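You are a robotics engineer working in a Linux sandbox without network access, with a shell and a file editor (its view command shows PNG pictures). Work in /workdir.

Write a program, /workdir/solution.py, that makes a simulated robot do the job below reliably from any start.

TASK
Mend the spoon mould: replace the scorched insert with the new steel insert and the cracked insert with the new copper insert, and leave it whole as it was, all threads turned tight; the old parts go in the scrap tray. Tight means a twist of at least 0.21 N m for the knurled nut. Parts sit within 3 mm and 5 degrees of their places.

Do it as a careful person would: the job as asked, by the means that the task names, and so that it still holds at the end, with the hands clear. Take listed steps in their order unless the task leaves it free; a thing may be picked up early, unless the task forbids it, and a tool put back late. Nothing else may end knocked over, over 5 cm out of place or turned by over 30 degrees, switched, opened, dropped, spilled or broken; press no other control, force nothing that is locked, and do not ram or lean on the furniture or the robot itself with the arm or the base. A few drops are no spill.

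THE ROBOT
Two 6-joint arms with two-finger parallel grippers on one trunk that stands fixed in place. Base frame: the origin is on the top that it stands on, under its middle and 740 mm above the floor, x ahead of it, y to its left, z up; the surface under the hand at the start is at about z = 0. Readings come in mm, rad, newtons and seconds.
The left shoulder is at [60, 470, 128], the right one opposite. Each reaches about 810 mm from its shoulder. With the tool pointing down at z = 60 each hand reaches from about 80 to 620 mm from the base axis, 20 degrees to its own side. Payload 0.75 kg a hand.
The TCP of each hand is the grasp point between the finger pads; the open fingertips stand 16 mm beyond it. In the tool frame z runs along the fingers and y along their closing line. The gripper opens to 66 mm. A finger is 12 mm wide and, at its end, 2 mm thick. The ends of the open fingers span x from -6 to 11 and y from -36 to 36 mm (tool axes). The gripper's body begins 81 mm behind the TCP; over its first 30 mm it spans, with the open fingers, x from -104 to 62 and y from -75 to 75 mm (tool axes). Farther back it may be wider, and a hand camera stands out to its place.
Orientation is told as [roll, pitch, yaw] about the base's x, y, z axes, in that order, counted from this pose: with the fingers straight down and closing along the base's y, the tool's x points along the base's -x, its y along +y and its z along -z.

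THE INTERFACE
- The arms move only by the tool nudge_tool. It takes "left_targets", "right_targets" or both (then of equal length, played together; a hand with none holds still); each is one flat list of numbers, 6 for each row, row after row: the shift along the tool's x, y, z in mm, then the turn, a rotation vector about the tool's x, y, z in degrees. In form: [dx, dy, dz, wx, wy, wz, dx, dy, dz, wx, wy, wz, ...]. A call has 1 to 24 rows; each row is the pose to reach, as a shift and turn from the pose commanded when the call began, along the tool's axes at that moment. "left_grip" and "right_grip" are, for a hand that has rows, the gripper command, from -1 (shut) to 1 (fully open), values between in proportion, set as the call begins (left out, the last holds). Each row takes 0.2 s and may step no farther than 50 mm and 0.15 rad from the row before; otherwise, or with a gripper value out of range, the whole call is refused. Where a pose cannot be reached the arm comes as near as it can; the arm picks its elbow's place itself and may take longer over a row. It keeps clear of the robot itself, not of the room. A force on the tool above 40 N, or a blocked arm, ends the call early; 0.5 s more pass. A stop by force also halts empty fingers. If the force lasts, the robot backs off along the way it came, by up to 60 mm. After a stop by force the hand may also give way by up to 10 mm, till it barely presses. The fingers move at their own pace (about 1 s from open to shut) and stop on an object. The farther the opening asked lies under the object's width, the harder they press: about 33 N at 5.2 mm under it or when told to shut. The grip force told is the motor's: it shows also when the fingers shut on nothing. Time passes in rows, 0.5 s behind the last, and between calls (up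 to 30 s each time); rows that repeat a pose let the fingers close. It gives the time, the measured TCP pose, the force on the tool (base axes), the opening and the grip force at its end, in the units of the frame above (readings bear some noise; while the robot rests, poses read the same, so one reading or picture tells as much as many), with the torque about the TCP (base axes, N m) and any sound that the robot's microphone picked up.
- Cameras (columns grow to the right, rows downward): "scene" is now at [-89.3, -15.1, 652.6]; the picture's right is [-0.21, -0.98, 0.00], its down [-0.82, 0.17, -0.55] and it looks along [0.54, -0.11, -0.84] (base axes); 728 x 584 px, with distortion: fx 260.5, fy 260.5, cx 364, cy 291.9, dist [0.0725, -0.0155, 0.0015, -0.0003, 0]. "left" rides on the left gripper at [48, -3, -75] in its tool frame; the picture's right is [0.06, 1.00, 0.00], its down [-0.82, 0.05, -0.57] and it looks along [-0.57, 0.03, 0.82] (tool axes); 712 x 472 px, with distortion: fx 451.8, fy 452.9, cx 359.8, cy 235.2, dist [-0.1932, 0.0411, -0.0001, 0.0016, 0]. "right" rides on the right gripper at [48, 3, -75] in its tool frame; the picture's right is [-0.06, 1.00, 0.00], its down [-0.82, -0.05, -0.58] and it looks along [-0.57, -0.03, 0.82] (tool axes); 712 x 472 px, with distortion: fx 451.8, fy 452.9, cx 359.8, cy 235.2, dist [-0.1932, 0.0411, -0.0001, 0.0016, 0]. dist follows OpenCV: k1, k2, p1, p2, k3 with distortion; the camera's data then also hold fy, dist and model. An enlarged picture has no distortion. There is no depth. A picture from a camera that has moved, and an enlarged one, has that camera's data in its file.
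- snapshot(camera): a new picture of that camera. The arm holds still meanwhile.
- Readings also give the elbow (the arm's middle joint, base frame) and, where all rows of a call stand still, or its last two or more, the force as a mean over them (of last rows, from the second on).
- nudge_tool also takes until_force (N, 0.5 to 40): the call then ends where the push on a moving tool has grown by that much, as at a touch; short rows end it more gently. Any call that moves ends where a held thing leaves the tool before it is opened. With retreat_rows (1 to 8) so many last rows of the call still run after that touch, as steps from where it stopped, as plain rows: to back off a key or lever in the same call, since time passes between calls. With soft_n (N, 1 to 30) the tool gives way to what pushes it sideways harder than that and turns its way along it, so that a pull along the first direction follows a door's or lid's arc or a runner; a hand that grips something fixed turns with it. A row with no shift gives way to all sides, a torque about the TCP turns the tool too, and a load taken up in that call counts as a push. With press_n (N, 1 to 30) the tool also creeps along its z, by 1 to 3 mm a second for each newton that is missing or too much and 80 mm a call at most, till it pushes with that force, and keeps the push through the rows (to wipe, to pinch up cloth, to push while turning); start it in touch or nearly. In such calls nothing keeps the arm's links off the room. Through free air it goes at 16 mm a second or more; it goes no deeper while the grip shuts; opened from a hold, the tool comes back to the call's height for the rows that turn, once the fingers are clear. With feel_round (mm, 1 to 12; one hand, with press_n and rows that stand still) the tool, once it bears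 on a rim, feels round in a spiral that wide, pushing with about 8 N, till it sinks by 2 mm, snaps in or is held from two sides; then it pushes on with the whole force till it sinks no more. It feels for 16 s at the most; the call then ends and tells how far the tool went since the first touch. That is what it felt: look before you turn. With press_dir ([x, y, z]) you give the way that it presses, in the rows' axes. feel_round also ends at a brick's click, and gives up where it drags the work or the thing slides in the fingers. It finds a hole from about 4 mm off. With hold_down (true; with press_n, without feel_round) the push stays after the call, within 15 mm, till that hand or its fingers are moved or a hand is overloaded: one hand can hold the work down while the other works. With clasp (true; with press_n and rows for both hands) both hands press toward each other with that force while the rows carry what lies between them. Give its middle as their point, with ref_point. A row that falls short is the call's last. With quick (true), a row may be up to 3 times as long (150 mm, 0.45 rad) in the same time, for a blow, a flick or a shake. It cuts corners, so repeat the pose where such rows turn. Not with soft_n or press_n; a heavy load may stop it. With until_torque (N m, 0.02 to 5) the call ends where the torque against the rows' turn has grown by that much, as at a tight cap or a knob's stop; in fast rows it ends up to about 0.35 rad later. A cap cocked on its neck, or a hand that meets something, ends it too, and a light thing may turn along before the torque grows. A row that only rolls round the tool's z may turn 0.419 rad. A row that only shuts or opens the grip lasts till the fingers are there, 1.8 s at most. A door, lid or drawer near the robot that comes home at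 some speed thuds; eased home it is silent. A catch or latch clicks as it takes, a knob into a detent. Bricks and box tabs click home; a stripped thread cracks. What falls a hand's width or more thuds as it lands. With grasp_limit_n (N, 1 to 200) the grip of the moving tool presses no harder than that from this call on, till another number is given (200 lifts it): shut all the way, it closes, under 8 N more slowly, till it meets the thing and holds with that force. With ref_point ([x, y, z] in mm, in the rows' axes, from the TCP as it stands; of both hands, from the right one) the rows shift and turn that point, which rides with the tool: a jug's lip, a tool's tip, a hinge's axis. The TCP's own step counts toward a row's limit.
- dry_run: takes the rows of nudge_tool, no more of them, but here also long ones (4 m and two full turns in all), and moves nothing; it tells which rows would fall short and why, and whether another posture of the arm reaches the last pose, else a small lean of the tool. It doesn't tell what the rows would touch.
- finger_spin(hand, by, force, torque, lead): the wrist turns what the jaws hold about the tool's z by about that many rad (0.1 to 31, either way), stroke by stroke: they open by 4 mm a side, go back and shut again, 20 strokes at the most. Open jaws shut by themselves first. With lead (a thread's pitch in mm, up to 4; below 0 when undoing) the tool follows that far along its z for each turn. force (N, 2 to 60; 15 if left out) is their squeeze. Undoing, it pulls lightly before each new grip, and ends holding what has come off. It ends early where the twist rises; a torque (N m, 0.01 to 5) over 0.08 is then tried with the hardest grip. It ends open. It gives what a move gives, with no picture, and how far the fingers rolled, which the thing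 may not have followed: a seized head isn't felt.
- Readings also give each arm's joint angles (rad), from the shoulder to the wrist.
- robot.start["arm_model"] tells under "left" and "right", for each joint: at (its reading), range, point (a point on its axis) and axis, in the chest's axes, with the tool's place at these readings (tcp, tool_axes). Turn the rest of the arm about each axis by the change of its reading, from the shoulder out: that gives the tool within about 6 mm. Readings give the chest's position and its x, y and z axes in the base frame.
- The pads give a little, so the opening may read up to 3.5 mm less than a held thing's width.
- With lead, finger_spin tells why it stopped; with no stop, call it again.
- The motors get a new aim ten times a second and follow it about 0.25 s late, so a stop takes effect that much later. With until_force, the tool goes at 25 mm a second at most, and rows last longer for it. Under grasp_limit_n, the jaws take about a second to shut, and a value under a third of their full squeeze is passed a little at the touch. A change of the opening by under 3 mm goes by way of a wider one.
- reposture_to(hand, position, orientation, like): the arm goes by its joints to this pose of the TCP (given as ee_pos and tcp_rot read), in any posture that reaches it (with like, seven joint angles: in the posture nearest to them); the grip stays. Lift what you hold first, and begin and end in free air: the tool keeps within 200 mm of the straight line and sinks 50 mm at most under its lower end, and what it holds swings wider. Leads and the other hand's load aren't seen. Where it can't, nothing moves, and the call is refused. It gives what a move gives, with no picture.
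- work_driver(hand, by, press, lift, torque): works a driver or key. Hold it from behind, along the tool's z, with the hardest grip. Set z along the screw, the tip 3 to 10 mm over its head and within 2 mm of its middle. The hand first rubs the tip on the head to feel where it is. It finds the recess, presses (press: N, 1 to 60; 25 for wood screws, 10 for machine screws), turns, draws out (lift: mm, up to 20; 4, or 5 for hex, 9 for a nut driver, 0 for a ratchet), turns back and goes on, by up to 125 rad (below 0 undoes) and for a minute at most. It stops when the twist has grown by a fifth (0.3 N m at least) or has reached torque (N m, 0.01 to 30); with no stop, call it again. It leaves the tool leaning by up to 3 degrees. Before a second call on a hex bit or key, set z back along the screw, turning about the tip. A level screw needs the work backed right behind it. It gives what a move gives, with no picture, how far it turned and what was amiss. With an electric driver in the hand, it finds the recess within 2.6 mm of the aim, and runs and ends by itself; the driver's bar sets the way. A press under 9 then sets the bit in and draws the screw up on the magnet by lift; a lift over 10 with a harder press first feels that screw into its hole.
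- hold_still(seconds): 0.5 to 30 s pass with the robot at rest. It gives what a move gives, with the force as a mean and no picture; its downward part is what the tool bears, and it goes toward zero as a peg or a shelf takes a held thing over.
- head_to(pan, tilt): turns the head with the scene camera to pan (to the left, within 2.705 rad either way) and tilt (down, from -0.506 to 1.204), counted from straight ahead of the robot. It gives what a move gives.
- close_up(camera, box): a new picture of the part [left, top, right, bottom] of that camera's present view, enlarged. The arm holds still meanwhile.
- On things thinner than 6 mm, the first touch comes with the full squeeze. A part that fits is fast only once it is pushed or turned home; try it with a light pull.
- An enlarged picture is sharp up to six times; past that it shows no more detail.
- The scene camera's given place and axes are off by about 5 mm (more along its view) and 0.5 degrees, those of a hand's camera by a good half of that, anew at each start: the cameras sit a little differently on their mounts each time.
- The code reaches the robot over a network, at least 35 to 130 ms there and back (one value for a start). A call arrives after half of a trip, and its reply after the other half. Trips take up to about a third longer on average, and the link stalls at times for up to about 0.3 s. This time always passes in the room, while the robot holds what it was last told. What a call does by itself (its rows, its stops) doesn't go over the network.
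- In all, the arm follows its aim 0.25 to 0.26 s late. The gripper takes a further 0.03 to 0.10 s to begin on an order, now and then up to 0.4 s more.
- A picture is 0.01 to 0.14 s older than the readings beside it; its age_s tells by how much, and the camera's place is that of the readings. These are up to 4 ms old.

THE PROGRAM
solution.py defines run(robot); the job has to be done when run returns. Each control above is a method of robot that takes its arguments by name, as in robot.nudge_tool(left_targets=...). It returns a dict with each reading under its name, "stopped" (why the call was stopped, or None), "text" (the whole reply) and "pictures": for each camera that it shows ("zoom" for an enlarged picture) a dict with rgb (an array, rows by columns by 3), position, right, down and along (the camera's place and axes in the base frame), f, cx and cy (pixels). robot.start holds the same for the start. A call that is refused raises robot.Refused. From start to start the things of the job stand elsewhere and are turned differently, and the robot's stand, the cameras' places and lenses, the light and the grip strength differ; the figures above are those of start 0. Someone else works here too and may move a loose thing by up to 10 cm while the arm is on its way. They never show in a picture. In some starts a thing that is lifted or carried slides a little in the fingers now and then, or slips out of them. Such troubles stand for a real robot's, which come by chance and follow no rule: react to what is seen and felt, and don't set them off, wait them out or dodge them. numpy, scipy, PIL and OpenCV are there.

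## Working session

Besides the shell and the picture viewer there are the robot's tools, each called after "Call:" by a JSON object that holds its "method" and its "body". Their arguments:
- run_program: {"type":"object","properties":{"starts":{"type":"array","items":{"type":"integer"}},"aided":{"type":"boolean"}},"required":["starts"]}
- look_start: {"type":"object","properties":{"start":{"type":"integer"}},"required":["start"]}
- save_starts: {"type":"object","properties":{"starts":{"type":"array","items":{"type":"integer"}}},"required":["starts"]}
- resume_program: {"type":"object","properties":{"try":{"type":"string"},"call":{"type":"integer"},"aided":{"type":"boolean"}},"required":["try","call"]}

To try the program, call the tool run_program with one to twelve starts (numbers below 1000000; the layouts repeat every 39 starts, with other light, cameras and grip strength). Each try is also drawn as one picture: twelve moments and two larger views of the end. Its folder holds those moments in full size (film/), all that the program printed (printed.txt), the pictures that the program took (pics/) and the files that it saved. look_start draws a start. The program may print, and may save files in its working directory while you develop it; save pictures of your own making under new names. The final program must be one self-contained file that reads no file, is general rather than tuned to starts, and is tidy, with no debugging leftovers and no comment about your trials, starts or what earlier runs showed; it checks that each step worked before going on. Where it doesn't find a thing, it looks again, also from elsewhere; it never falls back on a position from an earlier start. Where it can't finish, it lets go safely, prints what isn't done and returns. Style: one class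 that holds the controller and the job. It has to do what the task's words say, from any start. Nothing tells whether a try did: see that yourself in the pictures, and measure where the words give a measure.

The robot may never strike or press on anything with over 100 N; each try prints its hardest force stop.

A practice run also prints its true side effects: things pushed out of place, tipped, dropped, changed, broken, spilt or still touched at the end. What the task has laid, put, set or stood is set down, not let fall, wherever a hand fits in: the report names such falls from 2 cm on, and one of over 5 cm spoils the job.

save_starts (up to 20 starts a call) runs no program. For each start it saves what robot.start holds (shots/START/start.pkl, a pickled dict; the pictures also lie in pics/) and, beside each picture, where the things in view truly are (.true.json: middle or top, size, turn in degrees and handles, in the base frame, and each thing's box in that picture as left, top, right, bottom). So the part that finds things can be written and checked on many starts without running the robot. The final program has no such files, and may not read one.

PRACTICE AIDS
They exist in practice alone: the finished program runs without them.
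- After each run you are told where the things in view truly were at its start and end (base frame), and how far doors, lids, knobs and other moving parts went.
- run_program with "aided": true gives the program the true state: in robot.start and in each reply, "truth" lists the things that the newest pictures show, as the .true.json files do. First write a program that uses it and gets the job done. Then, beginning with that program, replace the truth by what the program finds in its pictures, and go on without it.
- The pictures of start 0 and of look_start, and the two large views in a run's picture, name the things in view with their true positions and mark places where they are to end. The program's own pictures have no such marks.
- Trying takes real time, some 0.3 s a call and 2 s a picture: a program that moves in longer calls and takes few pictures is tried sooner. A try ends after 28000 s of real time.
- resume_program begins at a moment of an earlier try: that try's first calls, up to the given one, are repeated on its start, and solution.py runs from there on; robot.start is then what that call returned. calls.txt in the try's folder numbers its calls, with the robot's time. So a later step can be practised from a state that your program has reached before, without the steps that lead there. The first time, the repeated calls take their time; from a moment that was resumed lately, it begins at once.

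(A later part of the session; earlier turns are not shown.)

```bash
cd /workdir; cat src/c_parts.py; cat dev/build.py dev/right.py dev/drop.py
```

```text
# ---------------------------------------------------------------- the parts and room for them

BOARD_TOP, TRAY_FLOOR = 6, 4
TABLE_VIEWS = [((240, -70, 0), 480), ((270, 130, 0), 300), ((240, -260, 0), 300)]
PITCH, THREAD_LENGTH = 1.25, 7.5
SNUG, TIGHT = 0.3, 0.6
STROKE = PITCH * ROLL_LIMIT / np.pi
AMPLE_ROOM = 25
LOOKOUT = shift(17, 0, -60)
ATTEMPTS = 6


def opening_for(width):
    return min(66, width + 14)


def make_part(name, shape, colour, seat=None):
    """A loose thing; one with a seat, given in the mould's frame, starts out in it.

    Its entry is the height over the seat at which it first meets the mould.
    """
    size, width, grip, entry = next(values for kind, *values in (
        (NUT, (30, 30, 17), 29, (0, 0, 19), 18.6), (INSERT, (72, 42, 23), 34, (-3, 0, 27), 7),
        (PLATE, (240, 56, 16), 56, (-3, 0, 19.5), 34.6), (FRAME, (240, 56, 16), 56, (-3, 0, 19.5), 50.6),
        (TRAY, (130, 170, 30), 0, (0, 0, 0), 0)) if kind is shape)
    return SimpleNamespace(
        name=name, shape=shape, colour=colour, size=np.array(size, float), width=width, entry=entry,
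        long=size[0] > 100, reach=535 if size[0] > 100 else 570, opening=opening_for(width),
        grip=shift(*grip) @ FROM_ABOVE, seat=seat, seated=seat is not None, lost=False, place=None,
        spot=None, arm=None)


def footprint(part):
    """Points round the underside of a part and along its middle."""
    x, y = (np.linspace(-side / 2, side / 2, 2 + int(side / 11)) for side in part.size[:2])
    return np.array([*((i, j, 0) for i in x for j in y[[0, -1]]), *((i, 0, 0) for i in x[2:-2:2]),
                     *((i, j, 0) for i in x[[0, -1]] for j in y[1:-1])])


def middle_of(part):
    return shift(z=part.size[2] / 2)


def hand_outline(opening):
    """A few points on the outside of the gripper, in the tool frame."""
    fingers = [(x, opening / 2 + 2 + 0.43 * (16 - z), z) for x in (-6, 11) for z in (16, 6, -6, -20)]
    points = np.array(fingers + [(x, opening / 2 + 42, -30) for x in (-25, 25)]
                      + [(-35, 75, -81), (35, 75, -81), (62, 20, -66), (-80, 25, -81), (-125, 25, -81),
                         (-45, 45, -200), (45, 45, -200)])
    return np.vstack([points, points * [1, -1, 1]])


def obstacle(place, half, top, radius=0, bottom=-np.inf):
    """An upright block of that half size, grown all round by the radius."""
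    return SimpleNamespace(place=level(place, 0), half=np.array(half), top=top, radius=radius, bottom=bottom)


def outline_of(part):
    return obstacle(part.place, part.size[:2] / 2, 0)


def blocks_of(part, place):
    """The room that a part takes up, and that which the fingers need beside it."""
    top = place[2, 3] + part.size[2]
    if part.shape is NUT:
        return [obstacle(place, (0, 0), top, 28)]
    return [obstacle(place, part.size[:2] / 2, top), obstacle(place, (12, part.opening / 2 + 10), top)]


def gap(points, block):
    """Level distance of points from an obstacle; below zero within it."""
    beyond = np.abs((points[..., :2] - block.place[:2, 3]) @ block.place[:2, :2]) - block.half
    outside = np.linalg.norm(np.maximum(beyond, 0), axis=-1)
    return outside + np.minimum(beyond.max(-1), 0) - block.radius


def distance_to(place, blocks):
    return min(gap(place[:3, 3], block) for block in blocks)


def placed(places, points):
    return points @ places[:, :3, :3].transpose(0, 2, 1) + places[:, None, :3, 3]


def clearance(places, points, blocks):
    """For each of the places, how far these points of a thing stay from the obstacles."""
    points = placed(places, points)
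    room = np.full(len(places), np.inf)
    for block in blocks:
        room = np.minimum(room, np.where(points[..., 2] < block.top + 6, gap(points, block), np.inf).min(1))
    return room


def hand_room(arm, hands, part, blocks):
    """By how much the hand, at each of these poses on a part, is within reach and clear of obstacles."""
    distance = distance_from(arm, hands)
    spare_roll = 100 * (ROLL_LIMIT - np.abs(wrist_roll(arm, hands)[1]))
    return np.min([3 * (part.reach - distance), distance - 170, spare_roll,
                   clearance(hands, hand_outline(part.opening), blocks)], axis=0)


def free_spots(part, holds, blocks, board):
    """Places where the part lies flat and each (arm, grip) can hold it, and the room they leave."""
    x, y, yaw = (values.ravel() for values in np.mgrid[0:420:10, -380:300:10, 0:360:15])
    spots = twists(np.c_[x, y, 0 * x, 0 * x, 0 * x, np.radians(yaw)])
    spots = spots[(clearance(spots, np.zeros((1, 3)), blocks) > part.size[1] / 2)
                  & np.all([distance_from(arm, spots) < part.reach for arm, _ in holds], axis=0)]
    points = placed(spots, footprint(part))
    off_board = gap(points, obstacle(board, (310, 95), BOARD_TOP))
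    room = np.minimum(np.maximum(off_board.min(1), -off_board.max(1)) + 5, points[..., 0].min(1) + 30)
    spots[:, 2, 3] = BOARD_TOP * (off_board.max(1) < 0)
    spots, room = spots[room > 12], room[room > 12]
    room = np.minimum(room, clearance(spots, footprint(part), blocks))
    spots, room = spots[room > 0], room[room > 0]
    for arm, grip in holds:
        room = np.minimum(room, hand_room(arm, spots @ grip, part, blocks))
    return spots[room > 0], np.minimum(room[room > 0], AMPLE_ROOM)


def effort(spots, place):
    """A small cost for carrying a part far, or turning it much, from a place to the spots."""
    turning = 1 - spots[:, :2, 0] @ place[:2, 0]
    return 0.015 * np.linalg.norm(spots[:, :2, 3] - place[:2, 3], axis=1) + 0.5 * turning


def best_pair(part, spots, room, place):
    """Two of the spots that leave the most room for two like parts, and that room."""
    costs = effort(spots, place)
    order = np.argsort(costs - room)[:6000]
    spots, room, costs = spots[order], room[order], costs[order]
    best = -np.inf, None, None, 0
    for first in range(0, len(spots), 1 + len(spots) // 120):
        apart = clearance(spots, footprint(part), blocks_of(part, spots[first]))
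        both = np.minimum(np.minimum(room, room[first]), apart + 5)
        worth = both - costs - costs[first]
        second = np.argmax(worth)
        if worth[second] > best[0]:
            best = worth[second], spots[first], spots[second], both[second]
    return best[1:]


def robot_obstacles(arms):
    """The head's mast and the feet of the arms."""
    return [obstacle(IDENTITY, (0, 0), 700, 55),
            *(obstacle(pose(arm.shoulder), (0, 0), 300, 100) for arm in arms)]


def leaflet_obstacles(board):
    """The leaflet that leans behind the board, and the ground in front of it."""
    back = np.sign(board[0, 1])
    return [obstacle(board @ shift(y=back * 300), (310, 200), 0),
            obstacle(board @ shift(y=back * 380), (310, 200), 300)]


def require(condition, trouble):
    if not condition:
        raise RuntimeError(trouble)


# ---------------------------------------------------------------- parts that have tumbled

def solids_of(shape, place):
    """The blocks that a placed shape is made of; a tilted one is boxed in as a whole."""
    if tilt_of(place) > 5:
        points = moved(inverse(level(place, 0)) @ place, shape.points)
        low, high = points.min(0), points.max(0)
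        return [obstacle(level(place, 0) @ pose((low + high) / 2), (high - low)[:2] / 2, high[2])]
    z = place[2, 3]
    return ([obstacle(place @ shift(x, y), (length / 2, width / 2), z + high, 0, z + low)
             for length, width, low, high, x, y in shape.boxes]
            + [obstacle(place @ shift(x), (0, 0), z + high, radius, z + low)
               for radius, low, high, x in shape.posts])


def air(points, blocks):
    """How far points are from the nearest of the obstacles; below zero within one."""
    nearest, z = np.inf, points[..., 2]
    for block in blocks:
        upright = np.maximum(z - block.top, block.bottom - z)
        nearest = np.minimum(nearest, np.maximum(gap(points, block), upright))
    return nearest


def stances_of(part):
    """Ways in which a dropped part can lie, apart from its heading."""
    pitches = [0] if part.shape is NUT else [0, 12] if part.long else range(0, 90, 20)
    most = 80 if part.shape is FRAME else 180
    return [turn("y", pitch) @ turn("x", roll) for pitch in pitches
            for roll in np.arange(-most, most, 20 / np.cos(np.radians(pitch)))]


def along_sight(shape, place, eye, rises, blocks):
    """A pose, raised along the line of sight by each of the rises, and the air round the shape there."""
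    ray = (eye - place[:3, 3]) / (eye - place[:3, 3])[2]
    places = np.array([shift(*ray * rise) @ place for rise in rises])
    points = np.vstack([shape.points[::3] * [scale, scale, 1] for scale in (1, 0.6, 0.25)])
    return places, air(placed(places, points), blocks)


def resting_poses(shape, place, eye, blocks):
    """The poses on the line of sight through a pose at which the shape may lie on something."""
    places, room = along_sight(shape, place, eye, range(80, -50, -2), blocks)
    sunk = (room < -2).mean(1)
    first, last = np.argmax(sunk > 0), np.flatnonzero(sunk < 0.02).max(initial=0)
    return places[[first, last] if last > first + 5 else [(first + last) // 2]]


def grounded(shape, place, eye, blocks):
    """A measured pose, with its distance from the eye corrected so that it neither floats nor sinks."""
    rises = np.arange(-12, 13)
    places, room = along_sight(shape, place, eye, rises, blocks)
    return places[np.argmin(np.abs(room.min(1)) + 0.3 * np.abs(rises))]


def pinches(part):
    """Each width at which the fingers can close on a part, with the grips that do so."""
    flatwise, ends = turn("x", 90), (-22, 0, 22)
    if part.shape is NUT:
        middles = {29: [shift(z=z) @ turn("z", yaw) for z in (8, 13) for yaw in range(0, 180, 15)]}
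    elif part.long:
        middles = {56: [shift(x, 0, 8) for x in ends],
                   16: [shift(x, y, 8) @ flatwise for x in ends for y in (-18, 18)]}
    else:
        middles = {34: [shift(x, 0, 14) for x in ends], 42: [shift(x, 0, 7) for x in ends],
                   23: [shift(x, y, 11.5) @ flatwise for x in ends for y in (-7, 7)]}
    swings = np.array([turn("z", spin) @ turn("y", angle) @ shift(-3.5, 0, -12)
                       for spin in (0, 180) for angle in range(0, 360, 10)])
    return [(width, np.concatenate([middle @ swings for middle in some])) for width, some in middles.items()]


def hand_skin(width):
    """Points all over the gripper and the room it closes through, and the margin each needs."""
    opening = opening_for(width)
    fingers = [(x, side * y, 16 - back) for back in range(0, 50, 5) for side in (-1, 1)
               for x in np.linspace(-1.5 - 0.36 * back, 8.5 + 0.2 * back, 3)
               for y in np.linspace(width / 2 + 1 + 0.1 * back, opening / 2 + 2 + 0.43 * back, 4)]
    body = [line for length, breadth, x, low, high in (
        (50, opening + 84, 0, -81, -32), (70, 150, 0, -111, -81), (32, 40, 46, -111, -66),
        (90, 50, -80, -111, -81), (90, 90, 0, -200, -111))
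        for line in prism(rectangle(length, breadth, x), low, high)]
    points = np.vstack([fingers, model(body).points[::10]])
    return points, 0.05 * np.linalg.norm(points[:, ::2] - [3.5, 16], axis=1)


def hand_air(hands, width, blocks):
    """How far the open hand, at each of the poses, stays from the obstacles."""
    points, margins = hand_skin(width)
    return (air(placed(hands, points), blocks) - margins).min(1)


def way_in(hands, width, blocks):
    """The same for the whole way from which the hand comes to each of the poses."""
    return np.min([hand_air(hands @ back, width, blocks) for back in (IDENTITY, shift(z=-25), LOOKOUT)], axis=0)


def righting(part, grips, width, most_lean=85):
    """For each grip, the stance nearest to upright in which the hand can put the part down.

    Also returns a cost for how far that stance and the hand are from upright.
    """
    lean, bearing = (np.radians(values.ravel()) for values in np.mgrid[0:most_lean:3, 0:360:10])
    downs = np.c_[np.sin(lean) * np.cos(bearing), np.sin(lean) * np.sin(bearing), np.cos(lean)]
    points, margins = hand_skin(width)
    hand_depth = (downs @ points.T + margins).max(1)
    stances, costs = [], []
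    for grip in grips:
        in_part = downs @ grip[:3, :3].T
        depth = (in_part @ part.shape.points[::3].T).max(1)
        tilt = np.degrees(np.arccos(np.clip(-in_part[:, 2], -1, 1)))
        cost = tilt + 0.3 * np.degrees(lean) + 100 * np.maximum(hand_depth + 1 - depth + in_part @ grip[:3, 3], 0)
        best = np.argmin(cost)
        tipping = pose(rotation=Rotation.align_vectors([(0, 0, -1)], [in_part[best]])[0].as_matrix())
        stances.append(shift(*-(tipping @ middle_of(part))[:2, 3], depth[best]) @ tipping)
        costs.append(cost[best])
    return stances, np.array(costs)
"""build.py final | dev [last] [exp] | resume RUN STEP [last] [exp]"""
import sys,glob,base64,zlib,os
src=''.join(open(f).read() for f in sorted(glob.glob('/workdir/src/[a-z]_*.py')))
a=sys.argv[1:]
if a[0]!='final':
    first,state,base=0,'',0
    if a[0]=='resume':
        first=int(a[2]); f=glob.glob(f'/workdir/runs/{a[1]}/ck_{first:02d}_*.pkl')[0]
        state=base64.b64encode(zlib.compress(open(f,'rb').read())).decode(); base=int(f[:-4].split('_')[-1]); print('try',a[1],'call',base); a=a[2:]
    src+=open('/workdir/dev/suffix.py').read()+f'FIRST,LAST,BASE,STATE={first},{int(a[1]) if len(a)>1 else 99},{base},{state!r}\n'
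    if len(a)>2: src+=open(a[2]).read()
compile(src,'solution.py','exec'); open('/workdir/solution.py','w').write(src)
def EXPERIMENT(s):
    lost=[p for p in s.parts if p.lost][-1:]
    part=[p for p in s.parts if p.name==NAME][0]
    part.lost,part.seated=True,False
    s.attempt('righting',lambda: s.park(s.pick(part)))
    s.rest(*s.arms); s.scan(*TABLE_VIEWS[0]); LOG('END',s.true_of(part))
NAME='left nut'
DROP=0.2
```

```bash
cd /workdir; cat dev/suffix.py; ls runs/029_start57; tail -30 runs/029_start57/log.txt | cut -c1-200
```

```text
# ======================================================== dev only
import pickle, time, io, base64, traceback, zlib
np.set_printoptions(suppress=True, precision=1, linewidth=200, sign=' ')
SHAPES=dict(BOLSTER=BOLSTER,INSERT=INSERT,FRAME=FRAME,PLATE=PLATE,NUT=NUT,TRAY=TRAY,FINGERS=FINGERS,BOARD=BOARD,GRIPPER=GRIPPER)
def sname(o):
    for k,v in SHAPES.items():
        if o is v: return k
class P(pickle.Pickler):
    def persistent_id(s,o): return sname(o)
class U(pickle.Unpickler):
    def persistent_load(s,k): return SHAPES[k]
class Spy:
    def __init__(s, robot): s.robot=robot; s.start=robot.start; s.Refused=robot.Refused; s.n=0; s.pics=0; s.log=[]; s.truth=[]; s.seen={}
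    def __getattr__(s, name):
        f=getattr(s.robot,name)
        def g(**k):
            r=f(**k); s.n+=1; s.pics+=len(r.get('pictures') or ())
            if r.get('pictures') and r.get('truth'):
                s.truth=r['truth']; held=[a.held.name for a in D.arms if a.held]
                for t in s.truth:
                    if 'centre' in t and t['name']!='knurled nut':
                        o=s.seen.get(t['name']); s.seen[t['name']]=(t,t['name'] in held)
                        if o and not o[1] and t['name'] not in held and np.linalg.norm(np.subtract(o[0]['centre'],t['centre']))>8: LOG('MOVED',t['name'],o[0]['centre'],o[0].get('yaw'),'->',t['centre'],t.get('yaw'),'tilt',t.get('tilt'))
            s.log.append((name,k,{a:b for a,b in r.items() if a not in('pictures',)}))
            if r.get('stopped'): LOG('STOPPED',r['stopped'])
            snd=[l for l in r['text'].split('\n') if 'sound' in l.lower() or 'heard' in l.lower()]
            if snd: LOG('SOUND',snd)
            return r
        return g
LAST_TROUBLE=[]; _print=print
def print(*a,**k):
    _print(*a,**k)
    if 'file' not in k: LAST_TROUBLE.append(a[0]); LOG('PRINT',*a)
FITS=[]; D=None; T0=time.time()
def LOG(*a):
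    with open('log.txt','a') as f: print('%4d %5.0f p%d'%(D.robot.n,D.readings['clock'],D.robot.pics),*a,file=f)
_fit=fit
def fit(view,pieces,pivot,spread,screens=(),tries=2000):
    m,s=_fit(view,pieces,pivot,spread,screens,tries)
    FITS.append(dict(pic=getattr(view,'index',-1),pose=view.pose,pieces=[(sname(a),b) for a,b in pieces],screens=[(sname(a),b) for a,b in screens],motion=m,score=s,pivot=pivot,spread=spread,tries=tries,opening=getattr(view,'opening',None),mount=getattr(view,'mount',None)))
    return m,s
def six(A): return '%s %s'%(A[:3,3],np.degrees(Rotation.from_matrix(A[:3,:3]).as_euler('xyz')))
class Dev(MouldMender):
    tm=None
    def true_of(s,part):
        T=s.robot.truth
        for t in T:
            if t['name']=='mould bolster': s.tm=shift(*t['centre'][:2],6)@turn('z',t['yaw'])
        if s.tm is None or s.mould is None: return ''
        c=[t for t in T if t['name']==('knurled nut' if part.shape is NUT else part.name)]
        if not c: return ''
        here=(inverse(s.mould)@(part.place if not any(a.held is part for a in s.arms) else [s.hand(a)@a.in_hand for a in s.arms if a.held is part][0]))[:3,3]
        ps=[(moved(inverse(s.tm),[*t['centre'][:2],t['foot_top_z'][0]]),t) for t in c]
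        p,t=min(ps,key=lambda q:np.linalg.norm(q[0]-here))
        return 'TRUE %s yaw %d tilt %s'%(p,(t['yaw']-yaw_of(s.tm)+180)%360-180,t.get('tilt'))
    def rel(s,place): return six(inverse(s.mould)@place)
    def glance(s,arm):
        v=super().glance(arm); v.index=s.robot.pics; v.opening=s.opening(arm); v.mount=arm.mount; return v
    def scan(s,c,r):
        v=super().scan(c,r); v.index=s.robot.pics; return v
    def sight(s,arm):
        before=s.hand(arm); n=len(FITS)
        try: return super().sight(arm)
        finally:
            d=difference(s.hand(arm),before)
            LOG(' sight',arm.side,['%.2f'%f['score'] for f in FITS[n:]],'fix',d[:3],np.degrees(d[3:]),*(('held',s.rel(s.hand(arm)@arm.in_hand),s.true_of(arm.held)) if arm.held else ()))
    def check_grip(s,arm,view):
        n=len(FITS); part=arm.held
        try: return super().check_grip(arm,view)
        finally: LOG(' grip',['%.2f'%f['score'] for f in FITS[n:]],six(arm.in_hand@part.grip),'w',s.opening(arm),'at',s.rel(s.hand(arm)@arm.in_hand),s.true_of(part))
    def observe(s,arm,part,near):
        try: return super().observe(arm,part,near)
        finally: LOG(' observe',part.name,'%.2f'%FITS[-1]['score'],s.rel(part.place),s.true_of(part))
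    def search(s,part):
        r=None; n=s.robot.pics; t=time.process_time()
        try: r=super().search(part); return r
        finally: LOG(' SEARCH',part.name,r,'pics',s.robot.pics-n,'cpu %.0f'%(time.process_time()-t),*((s.rel(part.place),'t%.0f'%tilt_of(part.place),s.true_of(part)) if part.place is not None else ()))
    def take(s,part,arm,grip,width=None):
        LOG(' TAKE',part.name,arm.side,'makeshift %s lean %.0f air %.1f'%(width,tilt_of(part.place@grip@FROM_ABOVE),way_in((part.place@grip)[None],width,s.solids(part))[0]) if width else 'proper','tilt %.0f'%tilt_of(part.place),six(grip))
        return super().take(part,arm,grip,width)
    def drag(s,part):
        LOG(' DRAG',part.name,s.rel(part.place),s.true_of(part)); return super().drag(part)
    def set_down(s,arm,spot):
        LOG(' PUT',arm.held.name,arm.side,spot[:3,3],'tilt %.0f lean %.0f'%(tilt_of(spot),tilt_of(spot@inverse(arm.in_hand)@FROM_ABOVE)))
        return super().set_down(arm,spot)
    def feel(s,arm,path,*a,**k):
        n=s.robot.n; z=s.hand(arm)[2,3]; z0=s.reading(arm)[2,3]; r=super().feel(arm,path,*a,**k)
        LOG(' feel',r,'plan',np.array([hand_at(arm,a)[2,3]-z for a in path[:s.robot.n-n]]),'got',np.array([c[2][arm.side+'_ee_pos'][2]-z0 for c in s.robot.log[n:]]),'F',np.array([c[2][arm.side+'_wrist_force'][2] for c in s.robot.log[n:]]).round().astype(int))
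        return r
    def settle(s,arm,goal,tolerance=0.55,lever=40):
        n=s.robot.n; d0=difference(goal,s.hand(arm)); super().settle(arm,goal,tolerance,lever); d=difference(goal,s.hand(arm))
        LOG(' settle',s.robot.n-n,d0[:3],'->',d[:3],np.degrees(d[3:]),'sag',arm.sag*1000)
    def travel(s,arm,goal,opening=None):
        super().travel(arm,goal,opening); LOG(' travel',arm.side,goal[:3,3],'miss',difference(goal,s.hand(arm))[:3])
    def roll(s,arm,end,*a,**k):
        r=super().roll(arm,end,*a,**k); LOG(' roll',end,'q %.3f'%arm.angles[5],'w',s.opening(arm),s.readings[arm.side+'_grasp_force'],'z %.1f'%s.hand(arm)[2,3],'T',s.readings[arm.side+'_ft_torque'][2],r or ''); return r
    drops=0; drop_next=False
    def drive(s,arm,path,free,opening=None):
        if arm.held and len(path)>9 and free and (s.drop_next or DROP and s.drops<4 and RNG.random()<DROP):
            part=arm.held
            blocks=[obstacle(s.mould,(125,45),0),outline_of(s.tray),*map(outline_of,s.loose())]
            places=[hand_at(arm,a)@arm.in_hand for a in path]
            over=[k for k,p in enumerate(places[:-1]) if k and min(gap(moved(p,footprint(part)),b).min() for b in blocks)<3]
            k=RNG.choice(over) if over else RNG.integers(1,len(path)-1); s.drops+=1; s.drop_next=False
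            super().drive(arm,path[:k+1],False); LOG('DROP',part.name,s.rel(s.held_at(arm)),'over',len(over),'of',len(path))
            try: s.send(arm,[arm.aim],min(66,s.opening(arm)+9)); s.send(arm,[arm.aim@shift(z=-30)]); s.send(arm,[arm.aim],0)
            finally: raise RuntimeError('dropped on purpose')
        return super().drive(arm,path,free,opening)
    def checkpoint(s,k):
        last=max([i+1 for i,c in enumerate(s.robot.log) if c[0]=='nudge_tool'],default=0)
        open('ck_%02d_%d.pkl'%(k,last+BASE),'wb').write(s.save())
    def recognise(s,view,part,guess):
        r=super().recognise(view,part,guess)
        if r[1]>.5 and r[2]>0 and view.index!=getattr(s,'_v',0) or not part.lost: s._v=view.index; LOG('  recognise',part.name,view.index,'%.2f %.0f'%r[1:],s.rel(r[0]))
        return r
    def find_mould(s):
        n=len(FITS); m=s.mould
        try: return super().find_mould()
        finally: LOG(' find_mould',['%.2f'%f['score'] for f in FITS[n:]][:8],*(() if m is None else (six(inverse(m)@s.mould),)))
    def save(s):
        st={k:v for k,v in s.__dict__.items() if k not in('robot','readings')}
        if st['head'] is not None: st['head']=SimpleNamespace(**{k:v for k,v in vars(st['head']).items() if k not in('rgb','masked')})
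        b=io.BytesIO(); P(b).dump(st); return b.getvalue()
    def steps(s): return super().steps()[FIRST:LAST]
    def recover(s):
        LOG('RECOVER',repr(LAST_TROUBLE[-1:])); super().recover()
    def tighten(s,nut,*a):
        n=s.robot.n
        try: super().tighten(nut,*a)
        finally: LOG(' twist',[c[2][nut.arm.side+'_ft_torque'][2] for c in s.robot.log[n:] if c[0]=='nudge_tool' and len(c[1].get(nut.arm.side+'_targets',()))==6 and abs(c[1][nut.arm.side+'_targets'][5]-3)<1e-3])
    def lift(s,arm,rise):
        n=s.robot.n; a=s.hand(arm); r=super().lift(arm,rise); LOG(' lift',r,s.robot.n-n,rise,difference(s.hand(arm),a)[:3],'sag',arm.sag*1000); return r
    def attempt(s,name,step,*args):
        k=([n[0] for n in MouldMender.steps(s)]+[name]).index(name)
        s.checkpoint(k)
        LOG('=====',k,name,'real %.0f'%(time.time()-T0))
        return super().attempt(name,step,*args)
def run(robot):
    global D,RNG
    RNG=np.random.default_rng(int(robot.start['pictures']['scene']['rgb'].sum()) if robot.start.get('pictures') else 1)
    D=Dev.__new__(Dev); D.robot=Spy(robot); D.readings=robot.start
    if STATE: D.__dict__.update(U(io.BytesIO(zlib.decompress(base64.b64decode(STATE)))).load())
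    else: D.__init__(D.robot)
    for p in (D.tray,*D.parts): p.reach=535 if p.long else 570
    if not hasattr(D,'chance'):
        D.chance=np.random.default_rng(0)
        for a in D.arms: a.width,a.makeshift=(a.held.width if a.held else 0),False
        for b in D.relay: b.bottom=-np.inf
    try: (EXPERIMENT or Dev.mend)(D)
    except Exception as e:
        LOG(traceback.format_exc()); print('FAILED',repr(e)[:150])
    finally:
        print('calls',D.robot.n,'clock',D.readings['clock'],'real %.0f'%(time.time()-T0))
        pickle.dump(dict(log=D.robot.log,fits=FITS),open('log.pkl','wb'))
EXPERIMENT=None; DROP=0
calls.txt
ck_00_0.pkl
ck_01_26.pkl
ck_02_67.pkl
ck_03_134.pkl
ck_04_193.pkl
ck_21_228.pkl
film
film.png
log.pkl
log.txt
pics
printed.txt
solution.py
 253   413 p79 RECOVER ["While taking off the sprue plate: the fingers can't get at the sprue plate."]
 258   413 p84  find_mould ['0.62', '0.24', '0.21', '0.20'] [ 0.  -0.1  0. ] [ 0.  0. -0.]
 259   413 p85   recognise scrap tray 85 0.83 335 [ 219.7   10.4    0.6] [   0.    -0.4 -172.7]
 260   413 p86   recognise left nut 86 0.77 49 [-139.8  -86.5   -0.5] [ -0.8   1.  -81.6]
 261   413 p87   recognise right nut 87 0.87 62 [-134.6 -165.2   -8. ] [ 0.1 -0.5 82.7]
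 262   413 p88   recognise sprue plate 88 0.85 440 [ 66.7 -61.6  27.5] [ 0.5 -1.3  2.3]
 263   413 p89   recognise steel insert 89 0.74 89 [  -3.8 -121.1   23.8] [-155.1   -5.8    3.8]
 264   413 p90   recognise copper insert 90 0.80 213 [-296.6   -8.1    0.2] [ -0.5   0.8 -83.8]
 264   413 p90 PRINT While taking off the sprue plate: the fingers can't get at the sprue plate.
 264   413 p90 RECOVER ["While taking off the sprue plate: the fingers can't get at the sprue plate."]
 269   413 p95  find_mould ['0.62', '0.25', '0.20', '0.20'] [ 0. -0.  0.] [ 0.  0. -0.]
 270   413 p96   recognise scrap tray 96 0.82 331 [ 219.6   10.3    0.7] [   0.    -0.5 -172.7]
 271   413 p97   recognise left nut 97 0.77 47 [-139.9  -86.5   -0.6] [ -0.9   1.  -81.6]
 272   413 p98   recognise right nut 98 0.87 62 [-134.5 -165.3   -7.8] [ 0.1 -0.4 82.7]
 273   413 p99   recognise sprue plate 99 0.85 441 [ 66.7 -61.6  27.5] [ 0.5 -1.3  2.3]
 274   413 p100   recognise steel insert 100 0.73 85 [  -3.7 -121.1   23.9] [ 155.1    5.8 -176.2]
 275   413 p101   recognise copper insert 101 0.80 216 [-296.7   -8.1    0.2] [ -0.6   0.9 -83.8]
 275   413 p101 PRINT While taking off the sprue plate: the fingers can't get at the sprue plate.
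 275   413 p101 RECOVER ["While taking off the sprue plate: the fingers can't get at the sprue plate."]
 280   413 p106  find_mould ['0.62', '0.24', '0.20', '0.21'] [ 0.  0.  0.] [ 0.  0. -0.]
 281   413 p107   recognise scrap tray 107 0.83 336 [ 219.6   10.4    0.6] [   0.    -0.5 -172.6]
 282   413 p108   recognise left nut 108 0.77 47 [-139.8  -86.6   -0.5] [ -0.9   1.  -81.6]
 283   413 p109   recognise right nut 109 0.87 62 [-134.5 -165.3   -7.8] [ 0.1 -0.5 82.7]
 284   413 p110   recognise sprue plate 110 0.85 440 [ 66.7 -61.6  27.4] [ 0.5 -1.2  2.3]
 285   413 p111   recognise steel insert 111 0.73 86 [  -3.7 -121.2   24. ] [ 155.1    5.7 -176.2]
 286   413 p112   recognise copper insert 112 0.80 211 [-296.7   -8.2    0.4] [ -0.6   0.8 -83.8]
 286   413 p112 PRINT While taking off the sprue plate: the fingers can't get at the sprue plate.
 286   413 p112 ===== 21 letting go real 1074
 286   413 p112 PRINT Not done: taking off the sprue plate, taking off the retainer frame, telling the inserts apart, scrapping the scorched insert, fitting the steel insert, scrapping the cracked ins
 286   413 p112 PRINT calls 286 clock 412.6 real 1074
```

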